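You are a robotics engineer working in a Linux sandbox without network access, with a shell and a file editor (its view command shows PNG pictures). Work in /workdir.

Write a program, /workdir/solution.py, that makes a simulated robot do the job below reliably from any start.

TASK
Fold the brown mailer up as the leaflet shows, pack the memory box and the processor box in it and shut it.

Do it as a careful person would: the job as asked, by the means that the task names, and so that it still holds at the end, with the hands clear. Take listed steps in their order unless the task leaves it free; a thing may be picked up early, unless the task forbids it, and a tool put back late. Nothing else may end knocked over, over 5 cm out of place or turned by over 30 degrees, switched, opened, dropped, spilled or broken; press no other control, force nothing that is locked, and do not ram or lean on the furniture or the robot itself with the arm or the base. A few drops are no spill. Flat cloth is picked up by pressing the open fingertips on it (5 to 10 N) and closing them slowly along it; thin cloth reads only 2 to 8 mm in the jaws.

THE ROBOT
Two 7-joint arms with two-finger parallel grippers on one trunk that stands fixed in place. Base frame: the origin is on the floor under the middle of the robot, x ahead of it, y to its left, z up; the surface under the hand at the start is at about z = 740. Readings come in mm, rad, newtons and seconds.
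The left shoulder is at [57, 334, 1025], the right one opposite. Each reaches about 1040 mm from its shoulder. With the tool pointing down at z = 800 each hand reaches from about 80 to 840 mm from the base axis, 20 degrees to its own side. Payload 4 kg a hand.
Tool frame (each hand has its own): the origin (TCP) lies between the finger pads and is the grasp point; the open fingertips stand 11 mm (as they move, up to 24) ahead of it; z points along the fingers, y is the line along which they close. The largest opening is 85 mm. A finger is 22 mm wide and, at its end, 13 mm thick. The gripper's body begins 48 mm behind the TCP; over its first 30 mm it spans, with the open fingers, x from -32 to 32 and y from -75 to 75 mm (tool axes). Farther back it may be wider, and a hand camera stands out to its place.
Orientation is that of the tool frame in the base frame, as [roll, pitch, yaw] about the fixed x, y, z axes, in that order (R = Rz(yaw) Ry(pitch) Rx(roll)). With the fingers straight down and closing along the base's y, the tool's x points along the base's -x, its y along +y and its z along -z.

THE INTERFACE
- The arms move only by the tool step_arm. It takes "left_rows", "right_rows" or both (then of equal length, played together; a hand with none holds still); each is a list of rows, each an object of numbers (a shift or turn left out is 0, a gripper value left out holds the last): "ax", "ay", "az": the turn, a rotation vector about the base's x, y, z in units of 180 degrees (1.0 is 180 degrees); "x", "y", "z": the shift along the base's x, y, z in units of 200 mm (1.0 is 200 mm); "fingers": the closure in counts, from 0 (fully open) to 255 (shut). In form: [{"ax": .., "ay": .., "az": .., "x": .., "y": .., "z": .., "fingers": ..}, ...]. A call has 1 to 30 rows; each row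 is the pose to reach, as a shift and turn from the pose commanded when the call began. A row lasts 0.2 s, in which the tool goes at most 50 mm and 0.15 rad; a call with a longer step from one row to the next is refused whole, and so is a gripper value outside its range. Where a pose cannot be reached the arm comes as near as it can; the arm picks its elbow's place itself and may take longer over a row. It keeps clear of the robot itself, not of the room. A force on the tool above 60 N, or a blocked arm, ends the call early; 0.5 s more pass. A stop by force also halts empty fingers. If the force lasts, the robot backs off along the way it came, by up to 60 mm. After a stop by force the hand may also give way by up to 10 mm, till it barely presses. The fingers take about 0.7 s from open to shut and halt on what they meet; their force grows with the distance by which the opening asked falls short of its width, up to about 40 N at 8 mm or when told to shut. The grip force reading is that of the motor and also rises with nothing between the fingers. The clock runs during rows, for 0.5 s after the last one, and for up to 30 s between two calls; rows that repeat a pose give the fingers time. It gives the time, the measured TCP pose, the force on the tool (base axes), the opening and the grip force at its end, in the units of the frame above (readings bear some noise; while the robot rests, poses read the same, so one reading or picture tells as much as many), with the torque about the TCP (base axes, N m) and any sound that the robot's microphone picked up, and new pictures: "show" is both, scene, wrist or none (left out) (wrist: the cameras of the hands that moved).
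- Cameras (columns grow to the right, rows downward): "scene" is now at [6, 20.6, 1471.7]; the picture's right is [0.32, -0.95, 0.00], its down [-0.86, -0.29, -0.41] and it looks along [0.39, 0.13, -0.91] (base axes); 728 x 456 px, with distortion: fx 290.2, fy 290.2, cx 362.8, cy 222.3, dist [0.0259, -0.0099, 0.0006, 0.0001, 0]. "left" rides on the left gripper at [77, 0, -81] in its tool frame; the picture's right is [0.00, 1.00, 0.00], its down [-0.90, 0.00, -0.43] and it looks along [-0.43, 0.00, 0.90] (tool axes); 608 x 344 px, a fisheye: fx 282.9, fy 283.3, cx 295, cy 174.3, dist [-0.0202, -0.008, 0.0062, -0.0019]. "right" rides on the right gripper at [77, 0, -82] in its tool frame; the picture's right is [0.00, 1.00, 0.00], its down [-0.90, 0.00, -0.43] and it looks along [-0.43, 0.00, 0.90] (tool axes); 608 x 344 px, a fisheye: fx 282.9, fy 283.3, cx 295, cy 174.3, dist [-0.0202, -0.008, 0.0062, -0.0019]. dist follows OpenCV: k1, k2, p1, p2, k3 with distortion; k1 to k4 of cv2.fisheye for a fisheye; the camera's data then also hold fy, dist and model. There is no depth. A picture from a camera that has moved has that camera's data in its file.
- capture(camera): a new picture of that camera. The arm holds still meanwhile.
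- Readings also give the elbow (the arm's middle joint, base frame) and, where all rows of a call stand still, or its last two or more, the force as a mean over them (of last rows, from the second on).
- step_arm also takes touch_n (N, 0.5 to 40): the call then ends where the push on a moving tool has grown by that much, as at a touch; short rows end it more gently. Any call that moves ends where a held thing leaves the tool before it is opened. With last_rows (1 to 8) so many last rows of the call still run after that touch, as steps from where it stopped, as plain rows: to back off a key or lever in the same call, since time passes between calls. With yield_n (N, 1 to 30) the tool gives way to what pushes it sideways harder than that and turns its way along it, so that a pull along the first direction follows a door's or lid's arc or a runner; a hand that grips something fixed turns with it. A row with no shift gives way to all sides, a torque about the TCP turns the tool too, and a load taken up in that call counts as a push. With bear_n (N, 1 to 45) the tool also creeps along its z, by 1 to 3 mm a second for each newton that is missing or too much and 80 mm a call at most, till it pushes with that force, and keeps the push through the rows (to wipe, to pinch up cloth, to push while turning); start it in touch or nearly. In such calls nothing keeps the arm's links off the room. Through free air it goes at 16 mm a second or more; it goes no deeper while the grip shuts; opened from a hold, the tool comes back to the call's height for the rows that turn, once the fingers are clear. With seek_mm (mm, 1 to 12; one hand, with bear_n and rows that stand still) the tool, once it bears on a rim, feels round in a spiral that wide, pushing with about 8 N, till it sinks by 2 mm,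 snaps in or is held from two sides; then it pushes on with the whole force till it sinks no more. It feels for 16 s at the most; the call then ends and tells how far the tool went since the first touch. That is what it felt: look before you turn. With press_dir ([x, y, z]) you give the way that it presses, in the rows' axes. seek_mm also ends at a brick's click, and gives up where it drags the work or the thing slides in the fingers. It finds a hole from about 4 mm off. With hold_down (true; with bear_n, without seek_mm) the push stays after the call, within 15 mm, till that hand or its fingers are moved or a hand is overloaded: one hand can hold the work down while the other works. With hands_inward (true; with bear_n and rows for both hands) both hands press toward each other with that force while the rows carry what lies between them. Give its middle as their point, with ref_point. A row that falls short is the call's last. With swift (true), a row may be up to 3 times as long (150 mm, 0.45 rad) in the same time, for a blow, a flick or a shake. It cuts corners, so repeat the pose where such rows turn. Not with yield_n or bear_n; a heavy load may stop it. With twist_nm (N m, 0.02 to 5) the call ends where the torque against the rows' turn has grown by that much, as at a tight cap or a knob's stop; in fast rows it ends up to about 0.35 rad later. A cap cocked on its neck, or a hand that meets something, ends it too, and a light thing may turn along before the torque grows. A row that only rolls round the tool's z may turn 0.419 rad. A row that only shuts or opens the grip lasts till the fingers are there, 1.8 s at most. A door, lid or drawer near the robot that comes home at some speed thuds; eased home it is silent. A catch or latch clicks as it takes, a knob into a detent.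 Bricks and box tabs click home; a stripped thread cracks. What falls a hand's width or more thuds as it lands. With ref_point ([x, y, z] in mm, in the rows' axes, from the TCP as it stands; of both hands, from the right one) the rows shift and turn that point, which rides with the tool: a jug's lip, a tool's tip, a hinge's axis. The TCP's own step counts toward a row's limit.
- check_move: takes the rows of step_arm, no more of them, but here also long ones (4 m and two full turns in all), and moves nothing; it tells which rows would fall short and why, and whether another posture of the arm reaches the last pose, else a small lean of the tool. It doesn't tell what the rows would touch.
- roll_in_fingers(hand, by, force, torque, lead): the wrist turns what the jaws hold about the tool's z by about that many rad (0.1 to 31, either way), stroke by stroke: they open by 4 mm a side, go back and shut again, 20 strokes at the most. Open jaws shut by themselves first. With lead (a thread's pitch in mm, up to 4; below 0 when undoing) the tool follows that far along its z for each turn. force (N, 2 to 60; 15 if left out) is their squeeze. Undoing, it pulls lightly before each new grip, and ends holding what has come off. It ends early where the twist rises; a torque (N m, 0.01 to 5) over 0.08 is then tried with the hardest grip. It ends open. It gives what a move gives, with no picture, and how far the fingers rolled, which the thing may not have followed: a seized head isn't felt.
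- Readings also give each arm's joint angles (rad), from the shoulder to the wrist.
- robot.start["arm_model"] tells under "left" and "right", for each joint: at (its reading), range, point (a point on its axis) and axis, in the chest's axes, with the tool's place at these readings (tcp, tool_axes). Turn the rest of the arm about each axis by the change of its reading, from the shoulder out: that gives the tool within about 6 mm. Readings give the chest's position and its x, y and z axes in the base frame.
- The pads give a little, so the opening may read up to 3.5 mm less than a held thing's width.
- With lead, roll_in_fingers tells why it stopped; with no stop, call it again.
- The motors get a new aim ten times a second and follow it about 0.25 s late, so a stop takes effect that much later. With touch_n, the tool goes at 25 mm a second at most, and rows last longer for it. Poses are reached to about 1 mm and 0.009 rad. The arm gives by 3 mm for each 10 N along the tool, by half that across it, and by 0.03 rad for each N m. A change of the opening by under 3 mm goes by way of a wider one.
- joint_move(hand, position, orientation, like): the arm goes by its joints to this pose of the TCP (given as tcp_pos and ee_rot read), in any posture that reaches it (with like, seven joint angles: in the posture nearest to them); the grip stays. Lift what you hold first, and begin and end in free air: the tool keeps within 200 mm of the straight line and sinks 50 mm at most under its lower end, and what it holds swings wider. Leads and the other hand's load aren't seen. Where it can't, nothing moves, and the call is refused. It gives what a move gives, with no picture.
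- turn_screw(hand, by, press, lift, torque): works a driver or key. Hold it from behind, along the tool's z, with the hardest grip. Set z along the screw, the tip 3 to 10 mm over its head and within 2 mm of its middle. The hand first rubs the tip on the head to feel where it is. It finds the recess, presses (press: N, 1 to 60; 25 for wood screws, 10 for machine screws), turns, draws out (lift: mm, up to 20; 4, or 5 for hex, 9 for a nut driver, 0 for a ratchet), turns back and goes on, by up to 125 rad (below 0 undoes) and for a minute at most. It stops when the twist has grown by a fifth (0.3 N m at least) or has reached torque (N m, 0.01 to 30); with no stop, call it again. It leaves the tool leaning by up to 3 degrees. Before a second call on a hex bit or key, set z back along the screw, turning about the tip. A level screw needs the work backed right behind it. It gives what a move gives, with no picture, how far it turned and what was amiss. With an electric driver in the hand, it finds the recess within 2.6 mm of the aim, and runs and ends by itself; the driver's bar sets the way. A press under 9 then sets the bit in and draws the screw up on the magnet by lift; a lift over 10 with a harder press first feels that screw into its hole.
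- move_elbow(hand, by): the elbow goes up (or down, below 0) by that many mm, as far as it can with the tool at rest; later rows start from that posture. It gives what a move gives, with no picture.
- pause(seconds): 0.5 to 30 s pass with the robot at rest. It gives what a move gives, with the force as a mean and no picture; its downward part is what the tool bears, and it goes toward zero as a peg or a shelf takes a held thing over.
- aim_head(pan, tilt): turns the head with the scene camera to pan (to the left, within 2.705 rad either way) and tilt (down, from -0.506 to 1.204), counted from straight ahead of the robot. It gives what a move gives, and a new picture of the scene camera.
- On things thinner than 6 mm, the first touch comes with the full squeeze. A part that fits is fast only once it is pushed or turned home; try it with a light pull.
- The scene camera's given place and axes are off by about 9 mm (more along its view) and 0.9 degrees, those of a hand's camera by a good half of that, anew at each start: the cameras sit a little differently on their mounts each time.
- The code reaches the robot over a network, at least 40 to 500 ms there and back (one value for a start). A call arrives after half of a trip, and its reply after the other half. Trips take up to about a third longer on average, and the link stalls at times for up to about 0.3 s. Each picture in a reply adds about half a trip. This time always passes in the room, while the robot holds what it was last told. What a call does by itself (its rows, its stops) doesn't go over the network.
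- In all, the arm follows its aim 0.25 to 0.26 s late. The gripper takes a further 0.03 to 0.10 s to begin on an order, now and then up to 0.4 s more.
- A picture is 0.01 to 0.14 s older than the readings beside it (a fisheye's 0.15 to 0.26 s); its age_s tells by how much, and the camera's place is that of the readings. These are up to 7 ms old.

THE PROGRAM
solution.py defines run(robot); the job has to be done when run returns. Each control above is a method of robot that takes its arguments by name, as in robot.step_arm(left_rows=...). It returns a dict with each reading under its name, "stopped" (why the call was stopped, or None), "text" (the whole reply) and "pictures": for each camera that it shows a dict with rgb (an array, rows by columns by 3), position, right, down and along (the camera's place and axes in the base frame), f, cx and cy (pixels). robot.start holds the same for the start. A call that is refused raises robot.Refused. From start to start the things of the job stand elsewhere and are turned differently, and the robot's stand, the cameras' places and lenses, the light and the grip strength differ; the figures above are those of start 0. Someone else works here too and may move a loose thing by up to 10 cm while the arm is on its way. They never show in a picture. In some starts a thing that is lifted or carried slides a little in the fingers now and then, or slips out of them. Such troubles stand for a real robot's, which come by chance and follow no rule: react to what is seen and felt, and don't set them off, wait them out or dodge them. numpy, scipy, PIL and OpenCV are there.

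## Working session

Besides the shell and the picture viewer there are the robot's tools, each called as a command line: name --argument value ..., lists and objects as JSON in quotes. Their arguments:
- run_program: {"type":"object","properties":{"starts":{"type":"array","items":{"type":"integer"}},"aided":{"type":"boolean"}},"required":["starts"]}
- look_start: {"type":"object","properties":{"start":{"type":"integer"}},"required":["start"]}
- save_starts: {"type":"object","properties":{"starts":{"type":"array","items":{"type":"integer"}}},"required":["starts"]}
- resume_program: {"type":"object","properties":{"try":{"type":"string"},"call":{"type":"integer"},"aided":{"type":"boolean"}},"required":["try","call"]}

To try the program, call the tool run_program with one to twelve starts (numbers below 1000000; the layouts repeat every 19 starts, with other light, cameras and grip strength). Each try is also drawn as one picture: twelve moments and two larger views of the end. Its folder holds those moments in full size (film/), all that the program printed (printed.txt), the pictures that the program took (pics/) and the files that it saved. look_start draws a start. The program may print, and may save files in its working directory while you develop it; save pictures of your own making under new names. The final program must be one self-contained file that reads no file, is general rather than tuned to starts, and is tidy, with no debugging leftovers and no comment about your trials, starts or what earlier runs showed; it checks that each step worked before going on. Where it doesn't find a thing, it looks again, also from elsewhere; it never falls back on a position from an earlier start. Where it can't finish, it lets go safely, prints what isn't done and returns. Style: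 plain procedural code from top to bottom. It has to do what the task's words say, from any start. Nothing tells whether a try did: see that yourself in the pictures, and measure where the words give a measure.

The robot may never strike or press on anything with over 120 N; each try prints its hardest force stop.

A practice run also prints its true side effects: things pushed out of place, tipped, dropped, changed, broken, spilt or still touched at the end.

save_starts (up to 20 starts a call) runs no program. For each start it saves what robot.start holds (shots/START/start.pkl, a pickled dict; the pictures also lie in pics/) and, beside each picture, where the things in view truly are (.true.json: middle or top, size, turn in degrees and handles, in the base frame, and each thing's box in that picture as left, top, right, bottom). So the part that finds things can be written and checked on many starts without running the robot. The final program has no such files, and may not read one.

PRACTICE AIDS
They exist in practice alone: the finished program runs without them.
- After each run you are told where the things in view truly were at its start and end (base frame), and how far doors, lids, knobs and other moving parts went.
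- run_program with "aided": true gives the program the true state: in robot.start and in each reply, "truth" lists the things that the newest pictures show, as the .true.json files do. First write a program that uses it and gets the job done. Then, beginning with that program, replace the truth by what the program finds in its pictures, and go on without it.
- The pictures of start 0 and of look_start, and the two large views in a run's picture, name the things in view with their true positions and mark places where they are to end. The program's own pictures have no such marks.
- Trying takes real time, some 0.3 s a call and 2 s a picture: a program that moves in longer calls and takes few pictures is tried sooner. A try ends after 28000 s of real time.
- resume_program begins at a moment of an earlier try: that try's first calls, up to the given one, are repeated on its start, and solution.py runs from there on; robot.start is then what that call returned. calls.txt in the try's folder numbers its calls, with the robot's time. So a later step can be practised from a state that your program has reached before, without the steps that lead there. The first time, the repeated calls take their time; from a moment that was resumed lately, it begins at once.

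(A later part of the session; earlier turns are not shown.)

run_program --starts '[38,39,40,41,42,43,44,45,46,47,48,51]'

```text
start 38: the program ran to its end; ended at 742 s after 351 calls; force stops 0; side effects: none; picture: runs/079_start38/film.png
truly, at the start (base frame, mm): brown mailer middle [383.0, -87.0, 741.0], turned -55.0 degrees; memory box middle [308.0, 270.0, 748.0], turned -96.0 degrees; brown mailer inside top [386.0, -84.0, 742.0], turned -55.0 degrees; processor box middle [418.0, 173.0, 748.0], turned 90.0 degrees; brown mailer right outer wall middle [448.0, -180.0, 741.0], turned to -0.0 degrees (shut 90.0, open 0.0); brown mailer right back ear middle [507.0, -128.0, 741.0], turned to 0.0 degrees (shut 90.0, open 0.0); brown mailer right wall top middle [466.0, -204.0, 741.0], turned to -0.0 degrees (shut 90.0, open 0.0); brown mailer back wall middle [447.0, -41.0, 741.0], turned to -0.0 degrees (shut 90.0, open 0.0); brown mailer right front ear middle [380.0, -217.0, 741.0], turned to -0.0 degrees (shut 90.0, open 0.0); brown mailer right inner wall middle [483.0, -228.0, 741.0], turned to -0.0 degrees (shut 90.0, open 0.0); brown mailer front wall middle [318.0, -132.0, 741.0], turned to 0.0 degrees (shut 90.0, open 0.0); brown mailer right lid wing middle [568.0, -75.0, 741.0], turned to 0.0 degrees (shut 90.0, open 0.0); brown mailer lid middle [511.0, 4.0, 741.0], turned to -0.0 degrees (shut 90.0, open 0.0); rubber stamp middle [635.0, 265.0, 779.0], turned -100.0 degrees; key switch middle [439.0, 424.0, 756.0], turned -90.0 degrees; key switch middle [395.0, 424.0, 756.0], turned -90.0 degrees
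truly, at the end (base frame, mm): brown mailer left wall top middle [415.0, -55.0, 797.0], turned to 94.8 degrees (shut 90.0, open 0.0); brown mailer left outer wall middle [415.0, -53.0, 769.0], turned to 89.5 degrees (shut 90.0, open 0.0); brown mailer left lid wing middle [414.0, -61.0, 774.0], turned to 90.0 degrees (shut 90.0, open 0.0); brown mailer left inner wall middle [415.0, -58.0, 769.0], turned to 84.4 degrees (shut 90.0, open 0.0); brown mailer lid middle [413.0, -139.0, 795.0], turned to 91.0 degrees (shut 90.0, open 0.0); brown mailer tuck flap middle [364.0, -138.0, 768.0], turned to 88.5 degrees (shut 90.0, open 0.0); brown mailer back wall middle [464.0, -140.0, 769.0], turned to 91.4 degrees (shut 90.0, open 0.0); brown mailer front wall middle [360.0, -138.0, 769.0], turned to 85.2 degrees (shut 90.0, open 0.0); brown mailer right wall top middle [412.0, -223.0, 797.0], turned to 95.7 degrees (shut 90.0, open 0.0); brown mailer right outer wall middle [412.0, -225.0, 769.0], turned to 89.6 degrees (shut 90.0, open 0.0); brown mailer right inner wall middle [412.0, -220.0, 769.0], turned to 83.6 degrees (shut 90.0, open 0.0); rubber stamp middle [635.0, 265.0, 779.0], turned -100.0 degrees; leaflet middle [770.0, -21.0, 873.0], turned -91.0 degrees; key switch middle [395.0, 424.0, 756.0], turned -90.0 degrees; key switch middle [439.0, 424.0, 756.0], turned -90.0 degrees; key switch middle [351.0, 424.0, 756.0], turned -90.0 degrees
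truly, parts that move: brown mailer right outer wall turns from 90 (shut) to 0 (open) degrees: -0 at the start, -0.2 to 91.2 on the way, 89.6 at the end; brown mailer right back ear turns from 90 (shut) to 0 (open) degrees: 0 at the start, -1.2 to 145.8 on the way, 90.2 at the end; brown mailer right wall top turns from 90 (shut) to 0 (open) degrees: -0 at the start, -0.3 to 97.2 on the way, 95.7 at the end; brown mailer back wall turns from 90 (shut) to 0 (open) degrees: -0 at the start, -0 to 147.5 on the way, 91.4 at the end; brown mailer right front ear turns from 90 (shut) to 0 (open) degrees: -0 at the start, -24.5 to 148 on the way, 89.4 at the end; brown mailer right inner wall turns from 90 (shut) to 0 (open) degrees: -0 at the start, -0 to 127.6 on the way, 83.6 at the end; brown mailer front wall turns from 90 (shut) to 0 (open) degrees: 0 at the start, 0 to 151.2 on the way, 85.2 at the end; brown mailer right lid wing turns from 90 (shut) to 0 (open) degrees: 0 at the start, 0 to 168 on the way, 91.2 at the end
The mailer is folded, packed and shut.

start 39: the program ran to its end; ended at 822 s after 375 calls; force stops 0; side effects: none; picture: runs/079_start39/film.png
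truly, at the start (base frame, mm): brown mailer middle [359.0, -205.0, 741.0], turned -64.0 degrees; memory box middle [288.0, 150.0, 748.0], turned -11.0 degrees; brown mailer inside top [363.0, -203.0, 742.0], turned -64.0 degrees; processor box middle [358.0, 28.0, 748.0], turned -179.0 degrees; rubber stamp middle [635.0, 115.0, 779.0], turned -100.0 degrees; brown mailer left lid wing middle [458.0, -47.0, 741.0], turned to 0.0 degrees (shut 90.0, open 0.0); key switch middle [439.0, 274.0, 756.0], turned -90.0 degrees; key switch middle [395.0, 274.0, 756.0], turned -90.0 degrees; brown mailer right back ear middle [475.0, -266.0, 741.0], turned to 0.0 degrees (shut 90.0, open 0.0); brown mailer right outer wall middle [409.0, -308.0, 741.0], turned to -0.0 degrees (shut 90.0, open 0.0); brown mailer right wall top middle [423.0, -335.0, 741.0], turned to -0.0 degrees (shut 90.0, open 0.0); brown mailer right inner wall middle [436.0, -361.0, 741.0], turned to -0.0 degrees (shut 90.0, open 0.0); brown mailer tuck flap middle [567.0, -104.0, 741.0], turned to -0.0 degrees (shut 90.0, open 0.0); key switch middle [439.0, 316.0, 756.0], turned -90.0 degrees; tape dispenser middle [770.0, 160.0, 776.0], turned -170.0 degrees; brown mailer right lid wing middle [544.0, -224.0, 741.0], turned to 0.0 degrees (shut 90.0, open 0.0)
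truly, at the end (base frame, mm): brown mailer middle [406.0, -140.0, 741.0], turned -91.0 degrees; brown mailer left wall top middle [407.0, -56.0, 797.0], turned to 95.0 degrees (shut 90.0, open 0.0); brown mailer left outer wall middle [407.0, -54.0, 769.0], turned to 89.5 degrees (shut 90.0, open 0.0); brown mailer left inner wall middle [407.0, -59.0, 769.0], turned to 84.2 degrees (shut 90.0, open 0.0); brown mailer left lid wing middle [407.0, -64.0, 774.0], turned to 93.3 degrees (shut 90.0, open 0.0); brown mailer lid middle [405.0, -140.0, 795.0], turned to 91.0 degrees (shut 90.0, open 0.0); brown mailer tuck flap middle [356.0, -139.0, 768.0], turned to 88.5 degrees (shut 90.0, open 0.0); brown mailer front wall middle [354.0, -139.0, 769.0], turned to 87.8 degrees (shut 90.0, open 0.0); brown mailer back wall middle [456.0, -141.0, 769.0], turned to 91.4 degrees (shut 90.0, open 0.0); key switch middle [395.0, 274.0, 756.0], turned -90.0 degrees; key switch middle [439.0, 274.0, 756.0], turned -90.0 degrees; key switch middle [351.0, 274.0, 756.0], turned -90.0 degrees; rubber stamp middle [635.0, 115.0, 779.0], turned -100.0 degrees; key switch middle [307.0, 274.0, 756.0], turned -90.0 degrees; brown mailer right wall top middle [404.0, -224.0, 797.0], turned to 95.7 degrees (shut 90.0, open 0.0); switch holder middle [373.0, 295.0, 747.0], turned -90.0 degrees
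truly, parts that move: brown mailer left lid wing turns from 90 (shut) to 0 (open) degrees: 0 at the start, -1.3 to 170.5 on the way, 93.3 at the end; brown mailer right back ear turns from 90 (shut) to 0 (open) degrees: 0 at the start, -7 to 147 on the way, 90.6 at the end; brown mailer right outer wall turns from 90 (shut) to 0 (open) degrees: -0 at the start, -0.2 to 91.1 on the way, 89.5 at the end; brown mailer right wall top turns from 90 (shut) to 0 (open) degrees: -0 at the start, -0.3 to 97.3 on the way, 95.7 at the end; brown mailer right inner wall turns from 90 (shut) to 0 (open) degrees: -0 at the start, -0 to 127.9 on the way, 83.5 at the end; brown mailer tuck flap turns from 90 (shut) to 0 (open) degrees: -0 at the start, -78.8 to 108.3 on the way, 88.5 at the end; brown mailer right lid wing turns from 90 (shut) to 0 (open) degrees: 0 at the start, 0 to 169.1 on the way, 93.2 at the end; brown mailer right front ear turns from 90 (shut) to 0 (open) degrees: -0 at the start, -25.7 to 146.7 on the way, 89.4 at the end
The mailer is folded, packed and shut.

start 40: the program ran to its end; ended at 879 s after 351 calls; force stops 0; side effects: none; picture: runs/079_start40/film.png
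truly, at the start (base frame, mm): brown mailer middle [535.0, -241.0, 741.0], turned -107.0 degrees; memory box middle [460.0, 62.0, 748.0], turned -97.0 degrees; brown mailer inside top [539.0, -242.0, 742.0], turned -107.0 degrees; processor box middle [625.0, -34.0, 750.0], turned -143.0 degrees; brown mailer right inner wall middle [483.0, -407.0, 741.0], turned to -0.0 degrees (shut 90.0, open 0.0); brown mailer right wall top middle [492.0, -379.0, 741.0], turned to -0.0 degrees (shut 90.0, open 0.0); brown mailer right outer wall middle [501.0, -350.0, 741.0], turned to -0.0 degrees (shut 90.0, open 0.0); brown mailer right front ear middle [430.0, -319.0, 741.0], turned to -0.0 degrees (shut 90.0, open 0.0); brown mailer right back ear middle [577.0, -365.0, 741.0], turned to 0.0 degrees (shut 90.0, open 0.0); key switch middle [457.0, 224.0, 756.0], turned -90.0 degrees; key switch middle [501.0, 224.0, 756.0], turned -90.0 degrees; brown mailer right lid wing middle [657.0, -382.0, 741.0], turned to 0.0 degrees (shut 90.0, open 0.0); brown mailer front wall middle [460.0, -218.0, 741.0], turned to -0.0 degrees (shut 90.0, open 0.0); key switch middle [545.0, 224.0, 756.0], turned -90.0 degrees; brown mailer back wall middle [610.0, -265.0, 741.0], turned to 0.0 degrees (shut 90.0, open 0.0); key switch middle [457.0, 266.0, 756.0], turned -90.0 degrees
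truly, at the end (base frame, mm): brown mailer left wall top middle [471.0, -55.0, 797.0], turned to 94.7 degrees (shut 90.0, open 0.0); brown mailer left outer wall middle [471.0, -53.0, 769.0], turned to 89.5 degrees (shut 90.0, open 0.0); brown mailer left inner wall middle [470.0, -58.0, 769.0], turned to 84.5 degrees (shut 90.0, open 0.0); brown mailer left lid wing middle [470.0, -62.0, 774.0], turned to 93.1 degrees (shut 90.0, open 0.0); key switch middle [501.0, 224.0, 756.0], turned -90.0 degrees; key switch middle [457.0, 224.0, 756.0], turned -90.0 degrees; brown mailer lid middle [466.0, -139.0, 795.0], turned to 91.0 degrees (shut 90.0, open 0.0); key switch middle [545.0, 224.0, 756.0], turned -90.0 degrees; brown mailer back wall middle [517.0, -141.0, 769.0], turned to 91.4 degrees (shut 90.0, open 0.0); brown mailer tuck flap middle [417.0, -136.0, 768.0], turned to 88.5 degrees (shut 90.0, open 0.0); brown mailer front wall middle [414.0, -136.0, 769.0], turned to 86.4 degrees (shut 90.0, open 0.0); switch holder middle [523.0, 245.0, 747.0], turned -90.0 degrees; key switch middle [501.0, 266.0, 756.0], turned -90.0 degrees; key switch middle [457.0, 266.0, 756.0], turned -90.0 degrees; key switch middle [545.0, 266.0, 756.0], turned -90.0 degrees; brown mailer right wall top middle [463.0, -222.0, 797.0], turned to 95.8 degrees (shut 90.0, open 0.0)
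truly, parts that move: brown mailer right inner wall turns from 90 (shut) to 0 (open) degrees: -0 at the start, -0 to 127.8 on the way, 83.4 at the end; brown mailer right wall top turns from 90 (shut) to 0 (open) degrees: -0 at the start, -0.2 to 97.2 on the way, 95.8 at the end; brown mailer right outer wall turns from 90 (shut) to 0 (open) degrees: -0 at the start, -0.2 to 90.6 on the way, 89.5 at the end; brown mailer right front ear turns from 90 (shut) to 0 (open) degrees: -0 at the start, -22.4 to 150.1 on the way, 89.4 at the end; brown mailer right back ear turns from 90 (shut) to 0 (open) degrees: 0 at the start, -1.2 to 143.1 on the way, 90 at the end; brown mailer right lid wing turns from 90 (shut) to 0 (open) degrees: 0 at the start, 0 to 167.2 on the way, 92.1 at the end; brown mailer front wall turns from 90 (shut) to 0 (open) degrees: -0 at the start, -0 to 150.5 on the way, 86.4 at the end; brown mailer back wall turns from 90 (shut) to 0 (open) degrees: 0 at the start, 0 to 147.6 on the way, 91.4 at the end
The mailer is folded, packed and shut.

start 41: the program ran to its end; ended at 813 s after 389 calls; force stops 0; side effects: none; picture: runs/079_start41/film.png
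truly, at the start (base frame, mm): brown mailer middle [448.0, -145.0, 741.0], turned 166.0 degrees; memory box middle [324.0, 71.0, 748.0], turned 5.0 degrees; brown mailer inside top [447.0, -149.0, 742.0], turned 166.0 degrees; processor box middle [430.0, 112.0, 748.0], turned 155.0 degrees; key switch middle [489.0, 274.0, 756.0], turned -90.0 degrees; key switch middle [445.0, 274.0, 756.0], turned -90.0 degrees; key switch middle [489.0, 316.0, 756.0], turned -90.0 degrees; brown mailer lid middle [410.0, -297.0, 741.0], turned to -0.0 degrees (shut 90.0, open 0.0); brown mailer left lid wing middle [505.0, -322.0, 741.0], turned to 0.0 degrees (shut 90.0, open 0.0); key switch middle [401.0, 274.0, 756.0], turned -90.0 degrees; brown mailer back wall middle [429.0, -222.0, 741.0], turned to -0.0 degrees (shut 90.0, open 0.0); brown mailer left back ear middle [532.0, -246.0, 741.0], turned to 0.0 degrees (shut 90.0, open 0.0); key switch middle [445.0, 316.0, 756.0], turned -90.0 degrees; switch holder middle [423.0, 295.0, 747.0], turned -90.0 degrees; rubber stamp middle [685.0, 115.0, 779.0], turned -100.0 degrees; brown mailer tuck flap middle [392.0, -370.0, 741.0], turned to -0.0 degrees (shut 90.0, open 0.0)
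truly, at the end (base frame, mm): brown mailer left wall top middle [391.0, -46.0, 797.0], turned to 95.1 degrees (shut 90.0, open 0.0); brown mailer left outer wall middle [392.0, -44.0, 769.0], turned to 89.5 degrees (shut 90.0, open 0.0); brown mailer left lid wing middle [390.0, -53.0, 774.0], turned to 90.6 degrees (shut 90.0, open 0.0); brown mailer left inner wall middle [391.0, -49.0, 769.0], turned to 84.2 degrees (shut 90.0, open 0.0); brown mailer lid middle [385.0, -130.0, 795.0], turned to 91.0 degrees (shut 90.0, open 0.0); brown mailer back wall middle [435.0, -133.0, 769.0], turned to 91.4 degrees (shut 90.0, open 0.0); brown mailer front wall middle [334.0, -126.0, 769.0], turned to 89.0 degrees (shut 90.0, open 0.0); key switch middle [401.0, 274.0, 756.0], turned -90.0 degrees; key switch middle [357.0, 274.0, 756.0], turned -90.0 degrees; key switch middle [445.0, 274.0, 756.0], turned -90.0 degrees; switch holder middle [423.0, 295.0, 747.0], turned -90.0 degrees; brown mailer right wall top middle [379.0, -213.0, 797.0], turned to 96.1 degrees (shut 90.0, open 0.0); brown mailer right inner wall middle [379.0, -210.0, 769.0], turned to 83.1 degrees (shut 90.0, open 0.0); key switch middle [401.0, 316.0, 756.0], turned -90.0 degrees; key switch middle [357.0, 316.0, 756.0], turned -90.0 degrees; key switch middle [445.0, 316.0, 756.0], turned -90.0 degrees
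truly, parts that move: brown mailer lid turns from 90 (shut) to 0 (open) degrees: -0 at the start, -2.4 to 91 on the way, 91 at the end; brown mailer left lid wing turns from 90 (shut) to 0 (open) degrees: 0 at the start, -1.5 to 167.2 on the way, 90.6 at the end; brown mailer back wall turns from 90 (shut) to 0 (open) degrees: -0 at the start, -0.1 to 149 on the way, 91.4 at the end; brown mailer left back ear turns from 90 (shut) to 0 (open) degrees: 0 at the start, -19 to 146.6 on the way, 89.5 at the end; brown mailer tuck flap turns from 90 (shut) to 0 (open) degrees: -0 at the start, -76.8 to 107.3 on the way, 88.6 at the end; brown mailer right lid wing turns from 90 (shut) to 0 (open) degrees: 0 at the start, 0 to 166.4 on the way, 90.4 at the end; brown mailer front wall turns from 90 (shut) to 0 (open) degrees: 0 at the start, -0.3 to 151.6 on the way, 89 at the end; brown mailer right outer wall turns from 90 (shut) to 0 (open) degrees: -0 at the start, -0.2 to 90.8 on the way, 89.6 at the end
The mailer is folded, packed and shut.

start 42: the program ran to its end; ended at 778 s after 355 calls; force stops 0; side effects: none; picture: runs/079_start42/film.png
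truly, at the start (base frame, mm): brown mailer middle [385.0, -75.0, 741.0], turned -95.0 degrees; memory box middle [566.0, 289.0, 748.0], turned 109.0 degrees; brown mailer inside top [389.0, -75.0, 742.0], turned -95.0 degrees; processor box middle [592.0, 172.0, 748.0], turned -65.0 degrees; brown mailer right lid wing middle [534.0, -186.0, 741.0], turned to 0.0 degrees (shut 90.0, open 0.0); brown mailer right back ear middle [453.0, -187.0, 741.0], turned to 0.0 degrees (shut 90.0, open 0.0); brown mailer left inner wall middle [400.0, 98.0, 741.0], turned to -0.0 degrees (shut 90.0, open 0.0); key switch middle [495.0, 424.0, 756.0], turned -90.0 degrees; key switch middle [451.0, 424.0, 756.0], turned -90.0 degrees; key switch middle [539.0, 424.0, 756.0], turned -90.0 degrees; key switch middle [407.0, 424.0, 756.0], turned -90.0 degrees; brown mailer left wall top middle [397.0, 69.0, 741.0], turned to -0.0 degrees (shut 90.0, open 0.0); brown mailer lid middle [541.0, -88.0, 741.0], turned to -0.0 degrees (shut 90.0, open 0.0); brown mailer back wall middle [464.0, -82.0, 741.0], turned to -0.0 degrees (shut 90.0, open 0.0); brown mailer right outer wall middle [376.0, -189.0, 741.0], turned to -0.0 degrees (shut 90.0, open 0.0); brown mailer right wall top middle [373.0, -219.0, 741.0], turned to -0.0 degrees (shut 90.0, open 0.0)
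truly, at the end (base frame, mm): brown mailer middle [426.0, -173.0, 741.0], turned -97.0 degrees; memory box middle [566.0, 289.0, 748.0], turned 109.0 degrees; brown mailer inside top [429.0, -173.0, 742.0], turned -97.0 degrees; processor box middle [592.0, 172.0, 748.0], turned -65.0 degrees; brown mailer right lid wing middle [464.0, -276.0, 848.0], turned to -0.4 degrees (shut 90.0, open 0.0); brown mailer tuck flap middle [482.0, -180.0, 920.0], turned to -20.9 degrees (shut 90.0, open 0.0); brown mailer left lid wing middle [488.0, -81.0, 848.0], turned to -0.4 degrees (shut 90.0, open 0.0); brown mailer lid middle [476.0, -179.0, 847.0], turned to 4.9 degrees (shut 90.0, open 0.0); brown mailer right inner wall middle [411.0, -288.0, 798.0], turned to 61.9 degrees (shut 90.0, open 0.0); brown mailer right front ear middle [382.0, -256.0, 770.0], turned to 76.2 degrees (shut 90.0, open 0.0); brown mailer left inner wall middle [447.0, 0.0, 743.0], turned to 0.6 degrees (shut 90.0, open 0.0); brown mailer right wall top middle [409.0, -304.0, 775.0], turned to 33.6 degrees (shut 90.0, open 0.0); brown mailer right back ear middle [445.0, -260.0, 768.0], turned to 86.3 degrees (shut 90.0, open 0.0); brown mailer left wall top middle [444.0, -29.0, 742.0], turned to 1.2 degrees (shut 90.0, open 0.0); brown mailer left front ear middle [404.0, -78.0, 770.0], turned to 70.1 degrees (shut 90.0, open 0.0); brown mailer left back ear middle [468.0, -86.0, 768.0], turned to 69.3 degrees (shut 90.0, open 0.0)
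truly, parts that move: brown mailer right lid wing turns from 90 (shut) to 0 (open) degrees: 0 at the start, -0.4 to 0 on the way, -0.4 at the end; brown mailer right back ear turns from 90 (shut) to 0 (open) degrees: 0 at the start, -1.2 to 146.1 on the way, 86.3 at the end; brown mailer left inner wall turns from 90 (shut) to 0 (open) degrees: -0 at the start, -0 to 1 on the way, 0.6 at the end; brown mailer left wall top turns from 90 (shut) to 0 (open) degrees: -0 at the start, -0.2 to 3.2 on the way, 1.2 at the end; brown mailer lid turns from 90 (shut) to 0 (open) degrees: -0 at the start, -0.1 to 21.6 on the way, 4.9 at the end; brown mailer back wall turns from 90 (shut) to 0 (open) degrees: -0 at the start, -0 to 147.1 on the way, 87.8 at the end; brown mailer right outer wall turns from 90 (shut) to 0 (open) degrees: -0 at the start, -0.2 to 91.6 on the way, 34.5 at the end; brown mailer right wall top turns from 90 (shut) to 0 (open) degrees: -0 at the start, -0.2 to 75.4 on the way, 33.6 at the end
Stopped: the right side wall did not come up. Not done: the side walls, packing the memory box, packing the processor box, the wings and the flap, shutting the lid.

start 43: the program ran to its end; ended at 909 s after 356 calls; force stops 0; side effects: none; picture: runs/079_start43/film.png
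truly, at the start (base frame, mm): brown mailer middle [529.0, -91.0, 741.0], turned 83.0 degrees; memory box middle [392.0, 112.0, 748.0], turned 77.0 degrees; brown mailer inside top [525.0, -90.0, 742.0], turned 83.0 degrees; processor box middle [517.0, 202.0, 748.0], turned -149.0 degrees; key switch middle [495.0, 324.0, 756.0], turned -90.0 degrees; key switch middle [451.0, 324.0, 756.0], turned -90.0 degrees; brown mailer left outer wall middle [514.0, -204.0, 741.0], turned to -0.0 degrees (shut 90.0, open 0.0); key switch middle [539.0, 324.0, 756.0], turned -90.0 degrees; brown mailer left wall top middle [510.0, -234.0, 741.0], turned to -0.0 degrees (shut 90.0, open 0.0); key switch middle [407.0, 324.0, 756.0], turned -90.0 degrees; brown mailer left back ear middle [439.0, -185.0, 741.0], turned to 0.0 degrees (shut 90.0, open 0.0); key switch middle [495.0, 366.0, 756.0], turned -90.0 degrees; switch holder middle [473.0, 345.0, 747.0], turned -90.0 degrees; brown mailer left front ear middle [592.0, -205.0, 741.0], turned to -0.0 degrees (shut 90.0, open 0.0); key switch middle [451.0, 366.0, 756.0], turned -90.0 degrees; brown mailer left inner wall middle [506.0, -263.0, 741.0], turned to -0.0 degrees (shut 90.0, open 0.0)
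truly, at the end (base frame, mm): brown mailer left wall top middle [406.0, -50.0, 797.0], turned to 94.9 degrees (shut 90.0, open 0.0); brown mailer left outer wall middle [406.0, -48.0, 769.0], turned to 89.5 degrees (shut 90.0, open 0.0); brown mailer left lid wing middle [405.0, -57.0, 774.0], turned to 91.5 degrees (shut 90.0, open 0.0); brown mailer left inner wall middle [406.0, -53.0, 769.0], turned to 84.3 degrees (shut 90.0, open 0.0); brown mailer lid middle [404.0, -134.0, 795.0], turned to 91.0 degrees (shut 90.0, open 0.0); brown mailer back wall middle [455.0, -135.0, 769.0], turned to 91.4 degrees (shut 90.0, open 0.0); brown mailer front wall middle [353.0, -133.0, 769.0], turned to 89.0 degrees (shut 90.0, open 0.0); brown mailer right wall top middle [403.0, -218.0, 797.0], turned to 95.8 degrees (shut 90.0, open 0.0); brown mailer right inner wall middle [403.0, -215.0, 769.0], turned to 83.5 degrees (shut 90.0, open 0.0); brown mailer right outer wall middle [402.0, -220.0, 769.0], turned to 89.6 degrees (shut 90.0, open 0.0); key switch middle [407.0, 324.0, 756.0], turned -90.0 degrees; key switch middle [451.0, 324.0, 756.0], turned -90.0 degrees; key switch middle [495.0, 324.0, 756.0], turned -90.0 degrees; switch holder middle [473.0, 345.0, 747.0], turned -90.0 degrees; key switch middle [407.0, 366.0, 756.0], turned -90.0 degrees; key switch middle [451.0, 366.0, 756.0], turned -90.0 degrees
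truly, parts that move: brown mailer left outer wall turns from 90 (shut) to 0 (open) degrees: -0 at the start, -2.1 to 90.6 on the way, 89.5 at the end; brown mailer left wall top turns from 90 (shut) to 0 (open) degrees: -0 at the start, -0.2 to 97 on the way, 94.9 at the end; brown mailer left back ear turns from 90 (shut) to 0 (open) degrees: 0 at the start, -14.8 to 153.5 on the way, 89.5 at the end; brown mailer left front ear turns from 90 (shut) to 0 (open) degrees: -0 at the start, -25.8 to 151.6 on the way, 89.4 at the end; brown mailer left inner wall turns from 90 (shut) to 0 (open) degrees: -0 at the start, -0 to 130.8 on the way, 84.3 at the end; brown mailer back wall turns from 90 (shut) to 0 (open) degrees: -0 at the start, -0.1 to 147.8 on the way, 91.4 at the end; brown mailer front wall turns from 90 (shut) to 0 (open) degrees: 0 at the start, 0 to 151.7 on the way, 89 at the end; brown mailer left lid wing turns from 90 (shut) to 0 (open) degrees: 0 at the start, -1.4 to 167.2 on the way, 91.5 at the end
The mailer is folded, packed and shut.

start 44: the program ran to its end; ended at 793 s after 389 calls; force stops 0; side effects: none; picture: runs/079_start44/film.png
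truly, at the start (base frame, mm): brown mailer middle [384.0, -249.0, 741.0], turned -125.0 degrees; memory box middle [255.0, 42.0, 748.0], turned 73.0 degrees; brown mailer inside top [387.0, -252.0, 742.0], turned -125.0 degrees; processor box middle [402.0, 45.0, 748.0], turned 69.0 degrees; brown mailer left front ear middle [380.0, -119.0, 741.0], turned to -0.0 degrees (shut 90.0, open 0.0); brown mailer left inner wall middle [483.0, -106.0, 741.0], turned to -0.0 degrees (shut 90.0, open 0.0); brown mailer left wall top middle [466.0, -131.0, 741.0], turned to -0.0 degrees (shut 90.0, open 0.0); brown mailer left outer wall middle [449.0, -156.0, 741.0], turned to 0.0 degrees (shut 90.0, open 0.0); brown mailer front wall middle [319.0, -205.0, 741.0], turned to 0.0 degrees (shut 90.0, open 0.0); brown mailer right back ear middle [387.0, -380.0, 741.0], turned to 0.0 degrees (shut 90.0, open 0.0); brown mailer right lid wing middle [458.0, -420.0, 741.0], turned to 0.0 degrees (shut 90.0, open 0.0); brown mailer right wall top middle [302.0, -368.0, 741.0], turned to -0.0 degrees (shut 90.0, open 0.0); brown mailer right inner wall middle [285.0, -392.0, 741.0], turned to -0.0 degrees (shut 90.0, open 0.0); brown mailer right outer wall middle [319.0, -343.0, 741.0], turned to 0.0 degrees (shut 90.0, open 0.0); brown mailer left back ear middle [507.0, -206.0, 741.0], turned to 0.0 degrees (shut 90.0, open 0.0); brown mailer back wall middle [449.0, -294.0, 741.0], turned to 0.0 degrees (shut 90.0, open 0.0)
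truly, at the end (base frame, mm): brown mailer left wall top middle [399.0, -48.0, 797.0], turned to 95.0 degrees (shut 90.0, open 0.0); brown mailer left outer wall middle [399.0, -45.0, 769.0], turned to 89.5 degrees (shut 90.0, open 0.0); brown mailer left lid wing middle [398.0, -54.0, 774.0], turned to 90.7 degrees (shut 90.0, open 0.0); brown mailer lid middle [395.0, -131.0, 795.0], turned to 91.0 degrees (shut 90.0, open 0.0); brown mailer back wall middle [445.0, -134.0, 769.0], turned to 91.4 degrees (shut 90.0, open 0.0); brown mailer front wall middle [343.0, -129.0, 769.0], turned to 88.0 degrees (shut 90.0, open 0.0); key switch middle [395.0, 274.0, 756.0], turned -90.0 degrees; key switch middle [439.0, 274.0, 756.0], turned -90.0 degrees; key switch middle [351.0, 274.0, 756.0], turned -90.0 degrees; rubber stamp middle [635.0, 115.0, 779.0], turned -100.0 degrees; key switch middle [307.0, 274.0, 756.0], turned -90.0 degrees; switch holder middle [373.0, 295.0, 747.0], turned -90.0 degrees; brown mailer right wall top middle [391.0, -215.0, 797.0], turned to 96.0 degrees (shut 90.0, open 0.0); key switch middle [395.0, 316.0, 756.0], turned -90.0 degrees; brown mailer right outer wall middle [391.0, -217.0, 769.0], turned to 89.6 degrees (shut 90.0, open 0.0); key switch middle [439.0, 316.0, 756.0], turned -90.0 degrees
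truly, parts that move: brown mailer left front ear turns from 90 (shut) to 0 (open) degrees: -0 at the start, -27.6 to 156.2 on the way, 89.5 at the end; brown mailer left inner wall turns from 90 (shut) to 0 (open) degrees: -0 at the start, -0 to 129.5 on the way, 84.2 at the end; brown mailer left wall top turns from 90 (shut) to 0 (open) degrees: -0 at the start, -0.3 to 96.9 on the way, 95 at the end; brown mailer left outer wall turns from 90 (shut) to 0 (open) degrees: 0 at the start, -0.4 to 90.6 on the way, 89.5 at the end; brown mailer front wall turns from 90 (shut) to 0 (open) degrees: 0 at the start, 0 to 152.4 on the way, 88 at the end; brown mailer right back ear turns from 90 (shut) to 0 (open) degrees: 0 at the start, -6.2 to 144.7 on the way, 90.2 at the end; brown mailer right lid wing turns from 90 (shut) to 0 (open) degrees: 0 at the start, 0 to 168.7 on the way, 91.4 at the end; brown mailer right wall top turns from 90 (shut) to 0 (open) degrees: -0 at the start, -0.2 to 97.2 on the way, 96 at the end
The mailer is folded, packed and shut.

start 45: the program ran to its end; ended at 805 s after 394 calls; force stops 0; side effects: none; picture: runs/079_start45/film.png
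truly, at the start (base frame, mm): brown mailer middle [443.0, -113.0, 741.0], turned 139.0 degrees; memory box middle [333.0, 119.0, 748.0], turned -119.0 degrees; brown mailer inside top [441.0, -116.0, 742.0], turned 139.0 degrees; processor box middle [467.0, 187.0, 748.0], turned 117.0 degrees; brown mailer left outer wall middle [529.0, -188.0, 741.0], turned to -0.0 degrees (shut 90.0, open 0.0); brown mailer left wall top middle [552.0, -207.0, 741.0], turned to -0.0 degrees (shut 90.0, open 0.0); key switch middle [489.0, 324.0, 756.0], turned -90.0 degrees; key switch middle [445.0, 324.0, 756.0], turned -90.0 degrees; brown mailer left back ear middle [473.0, -241.0, 741.0], turned to 0.0 degrees (shut 90.0, open 0.0); brown mailer left inner wall middle [575.0, -227.0, 741.0], turned to -0.0 degrees (shut 90.0, open 0.0); brown mailer left front ear middle [574.0, -124.0, 741.0], turned to -0.0 degrees (shut 90.0, open 0.0); key switch middle [401.0, 324.0, 756.0], turned -90.0 degrees; key switch middle [489.0, 366.0, 756.0], turned -90.0 degrees; brown mailer back wall middle [391.0, -173.0, 741.0], turned to -0.0 degrees (shut 90.0, open 0.0); brown mailer front wall middle [495.0, -54.0, 741.0], turned to 0.0 degrees (shut 90.0, open 0.0); key switch middle [445.0, 366.0, 756.0], turned -90.0 degrees
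truly, at the end (base frame, mm): brown mailer middle [415.0, -135.0, 741.0], turned -94.0 degrees; brown mailer left wall top middle [420.0, -51.0, 797.0], turned to 95.0 degrees (shut 90.0, open 0.0); brown mailer left outer wall middle [420.0, -49.0, 769.0], turned to 89.5 degrees (shut 90.0, open 0.0); brown mailer left inner wall middle [420.0, -54.0, 769.0], turned to 84.2 degrees (shut 90.0, open 0.0); brown mailer left lid wing middle [419.0, -58.0, 774.0], turned to 91.2 degrees (shut 90.0, open 0.0); brown mailer lid middle [415.0, -135.0, 795.0], turned to 91.0 degrees (shut 90.0, open 0.0); brown mailer back wall middle [465.0, -138.0, 769.0], turned to 91.4 degrees (shut 90.0, open 0.0); brown mailer tuck flap middle [365.0, -132.0, 768.0], turned to 88.5 degrees (shut 90.0, open 0.0); brown mailer front wall middle [362.0, -131.0, 769.0], turned to 85.1 degrees (shut 90.0, open 0.0); brown mailer right wall top middle [409.0, -218.0, 797.0], turned to 96.3 degrees (shut 90.0, open 0.0); brown mailer right outer wall middle [409.0, -221.0, 769.0], turned to 89.6 degrees (shut 90.0, open 0.0); brown mailer right inner wall middle [409.0, -216.0, 769.0], turned to 82.9 degrees (shut 90.0, open 0.0); key switch middle [445.0, 324.0, 756.0], turned -90.0 degrees; key switch middle [401.0, 324.0, 756.0], turned -90.0 degrees; rubber stamp middle [685.0, 165.0, 779.0], turned -100.0 degrees; key switch middle [489.0, 324.0, 756.0], turned -90.0 degrees
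truly, parts that move: brown mailer left outer wall turns from 90 (shut) to 0 (open) degrees: -0 at the start, -2.4 to 90.6 on the way, 89.5 at the end; brown mailer left wall top turns from 90 (shut) to 0 (open) degrees: -0 at the start, -0.2 to 97 on the way, 95 at the end; brown mailer left back ear turns from 90 (shut) to 0 (open) degrees: 0 at the start, -13.6 to 150.8 on the way, 89.5 at the end; brown mailer left inner wall turns from 90 (shut) to 0 (open) degrees: -0 at the start, -0 to 129.9 on the way, 84.2 at the end; brown mailer left front ear turns from 90 (shut) to 0 (open) degrees: -0 at the start, -26.6 to 146.7 on the way, 89.4 at the end; brown mailer back wall turns from 90 (shut) to 0 (open) degrees: -0 at the start, -0.1 to 147.2 on the way, 91.4 at the end; brown mailer front wall turns from 90 (shut) to 0 (open) degrees: 0 at the start, -0.2 to 152 on the way, 85.1 at the end; brown mailer tuck flap turns from 90 (shut) to 0 (open) degrees: -0 at the start, -77.9 to 114.9 on the way, 88.5 at the end
The mailer is folded, packed and shut.

start 46: the program ran to its end; ended at 729 s after 310 calls; force stops 0; side effects: none; picture: runs/079_start46/film.png
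truly, at the start (base frame, mm): brown mailer middle [446.0, -120.0, 741.0], turned -99.0 degrees; memory box middle [403.0, 151.0, 748.0], turned -76.0 degrees; brown mailer inside top [450.0, -121.0, 742.0], turned -99.0 degrees; processor box middle [508.0, 126.0, 748.0], turned -171.0 degrees; brown mailer right wall top middle [423.0, -263.0, 741.0], turned to -0.0 degrees (shut 90.0, open 0.0); brown mailer right inner wall middle [419.0, -292.0, 741.0], turned to -0.0 degrees (shut 90.0, open 0.0); brown mailer right back ear middle [506.0, -237.0, 741.0], turned to 0.0 degrees (shut 90.0, open 0.0); brown mailer right outer wall middle [428.0, -233.0, 741.0], turned to -0.0 degrees (shut 90.0, open 0.0); brown mailer right lid wing middle [587.0, -242.0, 741.0], turned to 0.0 degrees (shut 90.0, open 0.0); key switch middle [445.0, 324.0, 756.0], turned -90.0 degrees; key switch middle [401.0, 324.0, 756.0], turned -90.0 degrees; brown mailer right front ear middle [353.0, -212.0, 741.0], turned to -0.0 degrees (shut 90.0, open 0.0); key switch middle [489.0, 324.0, 756.0], turned -90.0 degrees; key switch middle [357.0, 324.0, 756.0], turned -90.0 degrees; brown mailer back wall middle [524.0, -133.0, 741.0], turned to -0.0 degrees (shut 90.0, open 0.0); brown mailer left inner wall middle [474.0, 51.0, 741.0], turned to -0.0 degrees (shut 90.0, open 0.0)
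truly, at the end (base frame, mm): brown mailer middle [452.0, -156.0, 741.0], turned -127.0 degrees; memory box middle [436.0, 221.0, 748.0], turned -75.0 degrees; brown mailer inside top [455.0, -158.0, 742.0], turned -127.0 degrees; processor box middle [528.0, 172.0, 748.0], turned -172.0 degrees; brown mailer left inner wall middle [552.0, -23.0, 775.0], turned to 20.5 degrees (shut 90.0, open 0.0); brown mailer left lid wing middle [547.0, -104.0, 848.0], turned to -1.3 degrees (shut 90.0, open 0.0); brown mailer left wall top middle [537.0, -43.0, 758.0], turned to -1.5 degrees (shut 90.0, open 0.0); brown mailer left front ear middle [479.0, -72.0, 767.0], turned to 90.0 degrees (shut 90.0, open 0.0); brown mailer left outer wall middle [520.0, -66.0, 749.0], turned to 17.3 degrees (shut 90.0, open 0.0); brown mailer tuck flap middle [487.0, -183.0, 920.0], turned to -18.7 degrees (shut 90.0, open 0.0); brown mailer left back ear middle [524.0, -107.0, 767.0], turned to 92.9 degrees (shut 90.0, open 0.0); brown mailer right lid wing middle [428.0, -261.0, 848.0], turned to 0.1 degrees (shut 90.0, open 0.0); brown mailer lid middle [487.0, -183.0, 847.0], turned to 5.0 degrees (shut 90.0, open 0.0); rubber stamp middle [685.0, 165.0, 779.0], turned -100.0 degrees; brown mailer front wall middle [412.0, -126.0, 769.0], turned to 91.4 degrees (shut 90.0, open 0.0); brown mailer right wall top middle [401.0, -223.0, 797.0], turned to 95.6 degrees (shut 90.0, open 0.0)
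truly, parts that move: brown mailer right wall top turns from 90 (shut) to 0 (open) degrees: -0 at the start, -0.2 to 97.2 on the way, 95.6 at the end; brown mailer right inner wall turns from 90 (shut) to 0 (open) degrees: -0 at the start, -0 to 128.8 on the way, 83.6 at the end; brown mailer right back ear turns from 90 (shut) to 0 (open) degrees: 0 at the start, -1.2 to 145 on the way, 89.5 at the end; brown mailer right outer wall turns from 90 (shut) to 0 (open) degrees: -0 at the start, -0.4 to 90.7 on the way, 89.6 at the end; brown mailer right lid wing turns from 90 (shut) to 0 (open) degrees: 0 at the start, 0 to 0.2 on the way, 0.1 at the end; brown mailer right front ear turns from 90 (shut) to 0 (open) degrees: -0 at the start, -27.5 to 147.5 on the way, 89.5 at the end; brown mailer back wall turns from 90 (shut) to 0 (open) degrees: -0 at the start, -0 to 147.7 on the way, 91.2 at the end; brown mailer left inner wall turns from 90 (shut) to 0 (open) degrees: -0 at the start, -0 to 59 on the way, 20.5 at the end
Stopped: an arm could not reach its place. Not done: the side walls, packing the memory box, packing the processor box, the wings and the flap, shutting the lid.

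start 47: the program ran to its end; ended at 769 s after 354 calls; force stops 0; side effects: none; picture: runs/079_start47/film.png
truly, at the start (base frame, mm): brown mailer middle [337.0, -268.0, 741.0], turned -103.0 degrees; memory box middle [503.0, 16.0, 748.0], turned 3.0 degrees; brown mailer inside top [341.0, -269.0, 742.0], turned -103.0 degrees; processor box middle [515.0, -78.0, 748.0], turned -76.0 degrees; brown mailer right lid wing middle [468.0, -400.0, 741.0], turned to 0.0 degrees (shut 90.0, open 0.0); brown mailer right back ear middle [388.0, -388.0, 741.0], turned to 0.0 degrees (shut 90.0, open 0.0); brown mailer lid middle [489.0, -304.0, 741.0], turned to -0.0 degrees (shut 90.0, open 0.0); brown mailer right inner wall middle [297.0, -437.0, 741.0], turned to -0.0 degrees (shut 90.0, open 0.0); brown mailer right wall top middle [304.0, -408.0, 741.0], turned to -0.0 degrees (shut 90.0, open 0.0); brown mailer tuck flap middle [562.0, -321.0, 741.0], turned to -0.0 degrees (shut 90.0, open 0.0); brown mailer right outer wall middle [311.0, -379.0, 741.0], turned to -0.0 degrees (shut 90.0, open 0.0); brown mailer back wall middle [414.0, -286.0, 741.0], turned to -0.0 degrees (shut 90.0, open 0.0); brown mailer left inner wall middle [377.0, -98.0, 741.0], turned to -0.0 degrees (shut 90.0, open 0.0); brown mailer left wall top middle [370.0, -127.0, 741.0], turned to -0.0 degrees (shut 90.0, open 0.0); brown mailer left outer wall middle [363.0, -157.0, 741.0], turned to -0.0 degrees (shut 90.0, open 0.0); brown mailer left front ear middle [286.0, -147.0, 741.0], turned to -0.0 degrees (shut 90.0, open 0.0)
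truly, at the end (base frame, mm): brown mailer left wall top middle [409.0, -54.0, 797.0], turned to 95.0 degrees (shut 90.0, open 0.0); brown mailer left outer wall middle [409.0, -52.0, 769.0], turned to 89.5 degrees (shut 90.0, open 0.0); brown mailer left lid wing middle [408.0, -61.0, 774.0], turned to 90.9 degrees (shut 90.0, open 0.0); brown mailer left inner wall middle [409.0, -57.0, 769.0], turned to 84.2 degrees (shut 90.0, open 0.0); key switch middle [395.0, 224.0, 756.0], turned -90.0 degrees; key switch middle [439.0, 224.0, 756.0], turned -90.0 degrees; brown mailer lid middle [405.0, -138.0, 795.0], turned to 91.0 degrees (shut 90.0, open 0.0); key switch middle [351.0, 224.0, 756.0], turned -90.0 degrees; brown mailer tuck flap middle [356.0, -136.0, 768.0], turned to 88.5 degrees (shut 90.0, open 0.0); brown mailer front wall middle [352.0, -136.0, 769.0], turned to 85.0 degrees (shut 90.0, open 0.0); brown mailer back wall middle [455.0, -140.0, 769.0], turned to 91.4 degrees (shut 90.0, open 0.0); key switch middle [307.0, 224.0, 756.0], turned -90.0 degrees; switch holder middle [373.0, 245.0, 747.0], turned -90.0 degrees; key switch middle [395.0, 266.0, 756.0], turned -90.0 degrees; key switch middle [439.0, 266.0, 756.0], turned -90.0 degrees; rubber stamp middle [635.0, 65.0, 779.0], turned -100.0 degrees
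truly, parts that move: brown mailer right lid wing turns from 90 (shut) to 0 (open) degrees: 0 at the start, 0 to 168.1 on the way, 91.7 at the end; brown mailer right back ear turns from 90 (shut) to 0 (open) degrees: 0 at the start, -5.4 to 146.1 on the way, 90.1 at the end; brown mailer lid turns from 90 (shut) to 0 (open) degrees: -0 at the start, -13.3 to 91 on the way, 91 at the end; brown mailer right inner wall turns from 90 (shut) to 0 (open) degrees: -0 at the start, -0 to 128 on the way, 83.3 at the end; brown mailer right wall top turns from 90 (shut) to 0 (open) degrees: -0 at the start, -0.2 to 97.2 on the way, 95.9 at the end; brown mailer tuck flap turns from 90 (shut) to 0 (open) degrees: -0 at the start, -75.9 to 110.3 on the way, 88.5 at the end; brown mailer right outer wall turns from 90 (shut) to 0 (open) degrees: -0 at the start, -0.2 to 90.7 on the way, 89.5 at the end; brown mailer back wall turns from 90 (shut) to 0 (open) degrees: -0 at the start, -0 to 148.1 on the way, 91.4 at the end
The mailer is folded, packed and shut.

start 48: the program ran to its end; ended at 907 s after 384 calls; force stops 0; side effects: none; picture: runs/079_start48/film.png
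truly, at the start (base frame, mm): brown mailer middle [455.0, -89.0, 741.0], turned 176.0 degrees; memory box middle [321.0, 141.0, 748.0], turned -135.0 degrees; brown mailer inside top [454.0, -93.0, 742.0], turned 176.0 degrees; processor box middle [457.0, 128.0, 748.0], turned -18.0 degrees; key switch middle [439.0, 274.0, 756.0], turned -90.0 degrees; key switch middle [439.0, 316.0, 756.0], turned -90.0 degrees; key switch middle [395.0, 274.0, 756.0], turned -90.0 degrees; key switch middle [395.0, 316.0, 756.0], turned -90.0 degrees; small knob middle [483.0, 402.0, 748.0], turned -90.0 degrees; brown mailer lid middle [444.0, -246.0, 741.0], turned to -0.0 degrees (shut 90.0, open 0.0); brown mailer left lid wing middle [542.0, -253.0, 741.0], turned to 0.0 degrees (shut 90.0, open 0.0); brown mailer tuck flap middle [439.0, -320.0, 741.0], turned to -0.0 degrees (shut 90.0, open 0.0); brown mailer back wall middle [449.0, -168.0, 741.0], turned to -0.0 degrees (shut 90.0, open 0.0); switch holder middle [373.0, 295.0, 747.0], turned -90.0 degrees; key switch middle [351.0, 274.0, 756.0], turned -90.0 degrees; brown mailer left back ear middle [555.0, -173.0, 741.0], turned to 0.0 degrees (shut 90.0, open 0.0)
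truly, at the end (base frame, mm): brown mailer left wall top middle [419.0, -46.0, 797.0], turned to 94.9 degrees (shut 90.0, open 0.0); brown mailer left outer wall middle [420.0, -43.0, 769.0], turned to 89.5 degrees (shut 90.0, open 0.0); brown mailer left inner wall middle [419.0, -48.0, 769.0], turned to 84.3 degrees (shut 90.0, open 0.0); brown mailer left lid wing middle [418.0, -53.0, 774.0], turned to 92.8 degrees (shut 90.0, open 0.0); brown mailer lid middle [407.0, -129.0, 795.0], turned to 91.0 degrees (shut 90.0, open 0.0); brown mailer front wall middle [357.0, -121.0, 769.0], turned to 89.0 degrees (shut 90.0, open 0.0); brown mailer back wall middle [457.0, -136.0, 769.0], turned to 91.4 degrees (shut 90.0, open 0.0); rubber stamp middle [635.0, 115.0, 779.0], turned -100.0 degrees; key switch middle [439.0, 274.0, 756.0], turned -90.0 degrees; key switch middle [395.0, 274.0, 756.0], turned -90.0 degrees; key switch middle [351.0, 274.0, 756.0], turned -90.0 degrees; key switch middle [307.0, 274.0, 756.0], turned -90.0 degrees; switch holder middle [373.0, 295.0, 747.0], turned -90.0 degrees; brown mailer right wall top middle [396.0, -211.0, 797.0], turned to 96.0 degrees (shut 90.0, open 0.0); brown mailer right inner wall middle [396.0, -209.0, 769.0], turned to 83.3 degrees (shut 90.0, open 0.0); brown mailer right outer wall middle [395.0, -214.0, 769.0], turned to 89.6 degrees (shut 90.0, open 0.0)
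truly, parts that move: brown mailer lid turns from 90 (shut) to 0 (open) degrees: -0 at the start, -14.9 to 91 on the way, 91 at the end; brown mailer left lid wing turns from 90 (shut) to 0 (open) degrees: 0 at the start, -1.4 to 168.2 on the way, 92.8 at the end; brown mailer tuck flap turns from 90 (shut) to 0 (open) degrees: -0 at the start, -78.6 to 108.7 on the way, 88.6 at the end; brown mailer back wall turns from 90 (shut) to 0 (open) degrees: -0 at the start, -0 to 147.7 on the way, 91.4 at the end; brown mailer left back ear turns from 90 (shut) to 0 (open) degrees: 0 at the start, -14.7 to 155.7 on the way, 89.5 at the end; brown mailer front wall turns from 90 (shut) to 0 (open) degrees: 0 at the start, -0.2 to 150.8 on the way, 89 at the end; brown mailer left outer wall turns from 90 (shut) to 0 (open) degrees: -0 at the start, -0.3 to 90.6 on the way, 89.5 at the end; brown mailer left front ear turns from 90 (shut) to 0 (open) degrees: -0 at the start, -23.2 to 153.1 on the way, 89.4 at the end
The mailer is folded, packed and shut.

start 51: the program ran to its end; ended at 677 s after 299 calls; force stops 0; side effects: none; picture: runs/079_start51/film.png
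truly, at the start (base frame, mm): brown mailer middle [407.0, -89.0, 741.0], turned -58.0 degrees; memory box middle [374.0, 217.0, 748.0], turned -75.0 degrees; brown mailer inside top [410.0, -87.0, 742.0], turned -58.0 degrees; processor box middle [492.0, 137.0, 750.0], turned 166.0 degrees; brown mailer right wall top middle [484.0, -211.0, 741.0], turned to -0.0 degrees (shut 90.0, open 0.0); brown mailer right inner wall middle [499.0, -236.0, 741.0], turned to -0.0 degrees (shut 90.0, open 0.0); brown mailer right outer wall middle [467.0, -185.0, 741.0], turned to -0.0 degrees (shut 90.0, open 0.0); brown mailer right back ear middle [528.0, -137.0, 741.0], turned to 0.0 degrees (shut 90.0, open 0.0); brown mailer right front ear middle [398.0, -220.0, 741.0], turned to -0.0 degrees (shut 90.0, open 0.0); rubber stamp middle [635.0, 265.0, 779.0], turned -100.0 degrees; brown mailer right lid wing middle [593.0, -88.0, 741.0], turned to 0.0 degrees (shut 90.0, open 0.0); brown mailer back wall middle [473.0, -47.0, 741.0], turned to -0.0 degrees (shut 90.0, open 0.0); brown mailer left lid wing middle [488.0, 78.0, 741.0], turned to -0.0 degrees (shut 90.0, open 0.0); brown mailer front wall middle [340.0, -131.0, 741.0], turned to -0.0 degrees (shut 90.0, open 0.0); brown mailer lid middle [539.0, -5.0, 741.0], turned to -0.0 degrees (shut 90.0, open 0.0); key switch middle [439.0, 424.0, 756.0], turned -90.0 degrees
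truly, at the end (base frame, mm): brown mailer middle [461.0, -161.0, 741.0], turned -131.0 degrees; memory box middle [374.0, 217.0, 748.0], turned -75.0 degrees; brown mailer inside top [464.0, -163.0, 742.0], turned -131.0 degrees; processor box middle [500.0, 197.0, 748.0], turned 165.0 degrees; brown mailer right lid wing middle [431.0, -264.0, 848.0], turned to 0.1 degrees (shut 90.0, open 0.0); brown mailer right wall top middle [407.0, -224.0, 797.0], turned to 96.8 degrees (shut 90.0, open 0.0); brown mailer left inner wall middle [569.0, -35.0, 774.0], turned to 21.6 degrees (shut 90.0, open 0.0); brown mailer right outer wall middle [405.0, -226.0, 769.0], turned to 89.6 degrees (shut 90.0, open 0.0); brown mailer right inner wall middle [409.0, -222.0, 769.0], turned to 83.0 degrees (shut 90.0, open 0.0); brown mailer right back ear middle [428.0, -243.0, 767.0], turned to 89.5 degrees (shut 90.0, open 0.0); brown mailer left lid wing middle [559.0, -115.0, 848.0], turned to -1.3 degrees (shut 90.0, open 0.0); brown mailer right front ear middle [386.0, -206.0, 767.0], turned to 89.5 degrees (shut 90.0, open 0.0); brown mailer left wall top middle [554.0, -53.0, 758.0], turned to -1.5 degrees (shut 90.0, open 0.0); brown mailer tuck flap middle [495.0, -190.0, 920.0], turned to -19.5 degrees (shut 90.0, open 0.0); brown mailer left front ear middle [494.0, -79.0, 767.0], turned to 90.0 degrees (shut 90.0, open 0.0); brown mailer lid middle [495.0, -190.0, 847.0], turned to 5.2 degrees (shut 90.0, open 0.0)
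truly, parts that move: brown mailer right wall top turns from 90 (shut) to 0 (open) degrees: -0 at the start, -0.3 to 97.2 on the way, 96.8 at the end; brown mailer right inner wall turns from 90 (shut) to 0 (open) degrees: -0 at the start, -0 to 129.2 on the way, 83 at the end; brown mailer right outer wall turns from 90 (shut) to 0 (open) degrees: -0 at the start, -0.2 to 90.9 on the way, 89.6 at the end; brown mailer right back ear turns from 90 (shut) to 0 (open) degrees: 0 at the start, -1.2 to 143.7 on the way, 89.5 at the end; brown mailer right front ear turns from 90 (shut) to 0 (open) degrees: -0 at the start, -27.5 to 149 on the way, 89.5 at the end; brown mailer right lid wing turns from 90 (shut) to 0 (open) degrees: 0 at the start, 0 to 0.2 on the way, 0.1 at the end; brown mailer back wall turns from 90 (shut) to 0 (open) degrees: -0 at the start, -0 to 147.4 on the way, 91.2 at the end; brown mailer left lid wing turns from 90 (shut) to 0 (open) degrees: -0 at the start, -1.5 to 0.2 on the way, -1.3 at the end
Stopped: a left ear did not give way. Not done: the side walls, packing the memory box, packing the processor box, the wings and the flap, shutting the lid.
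```

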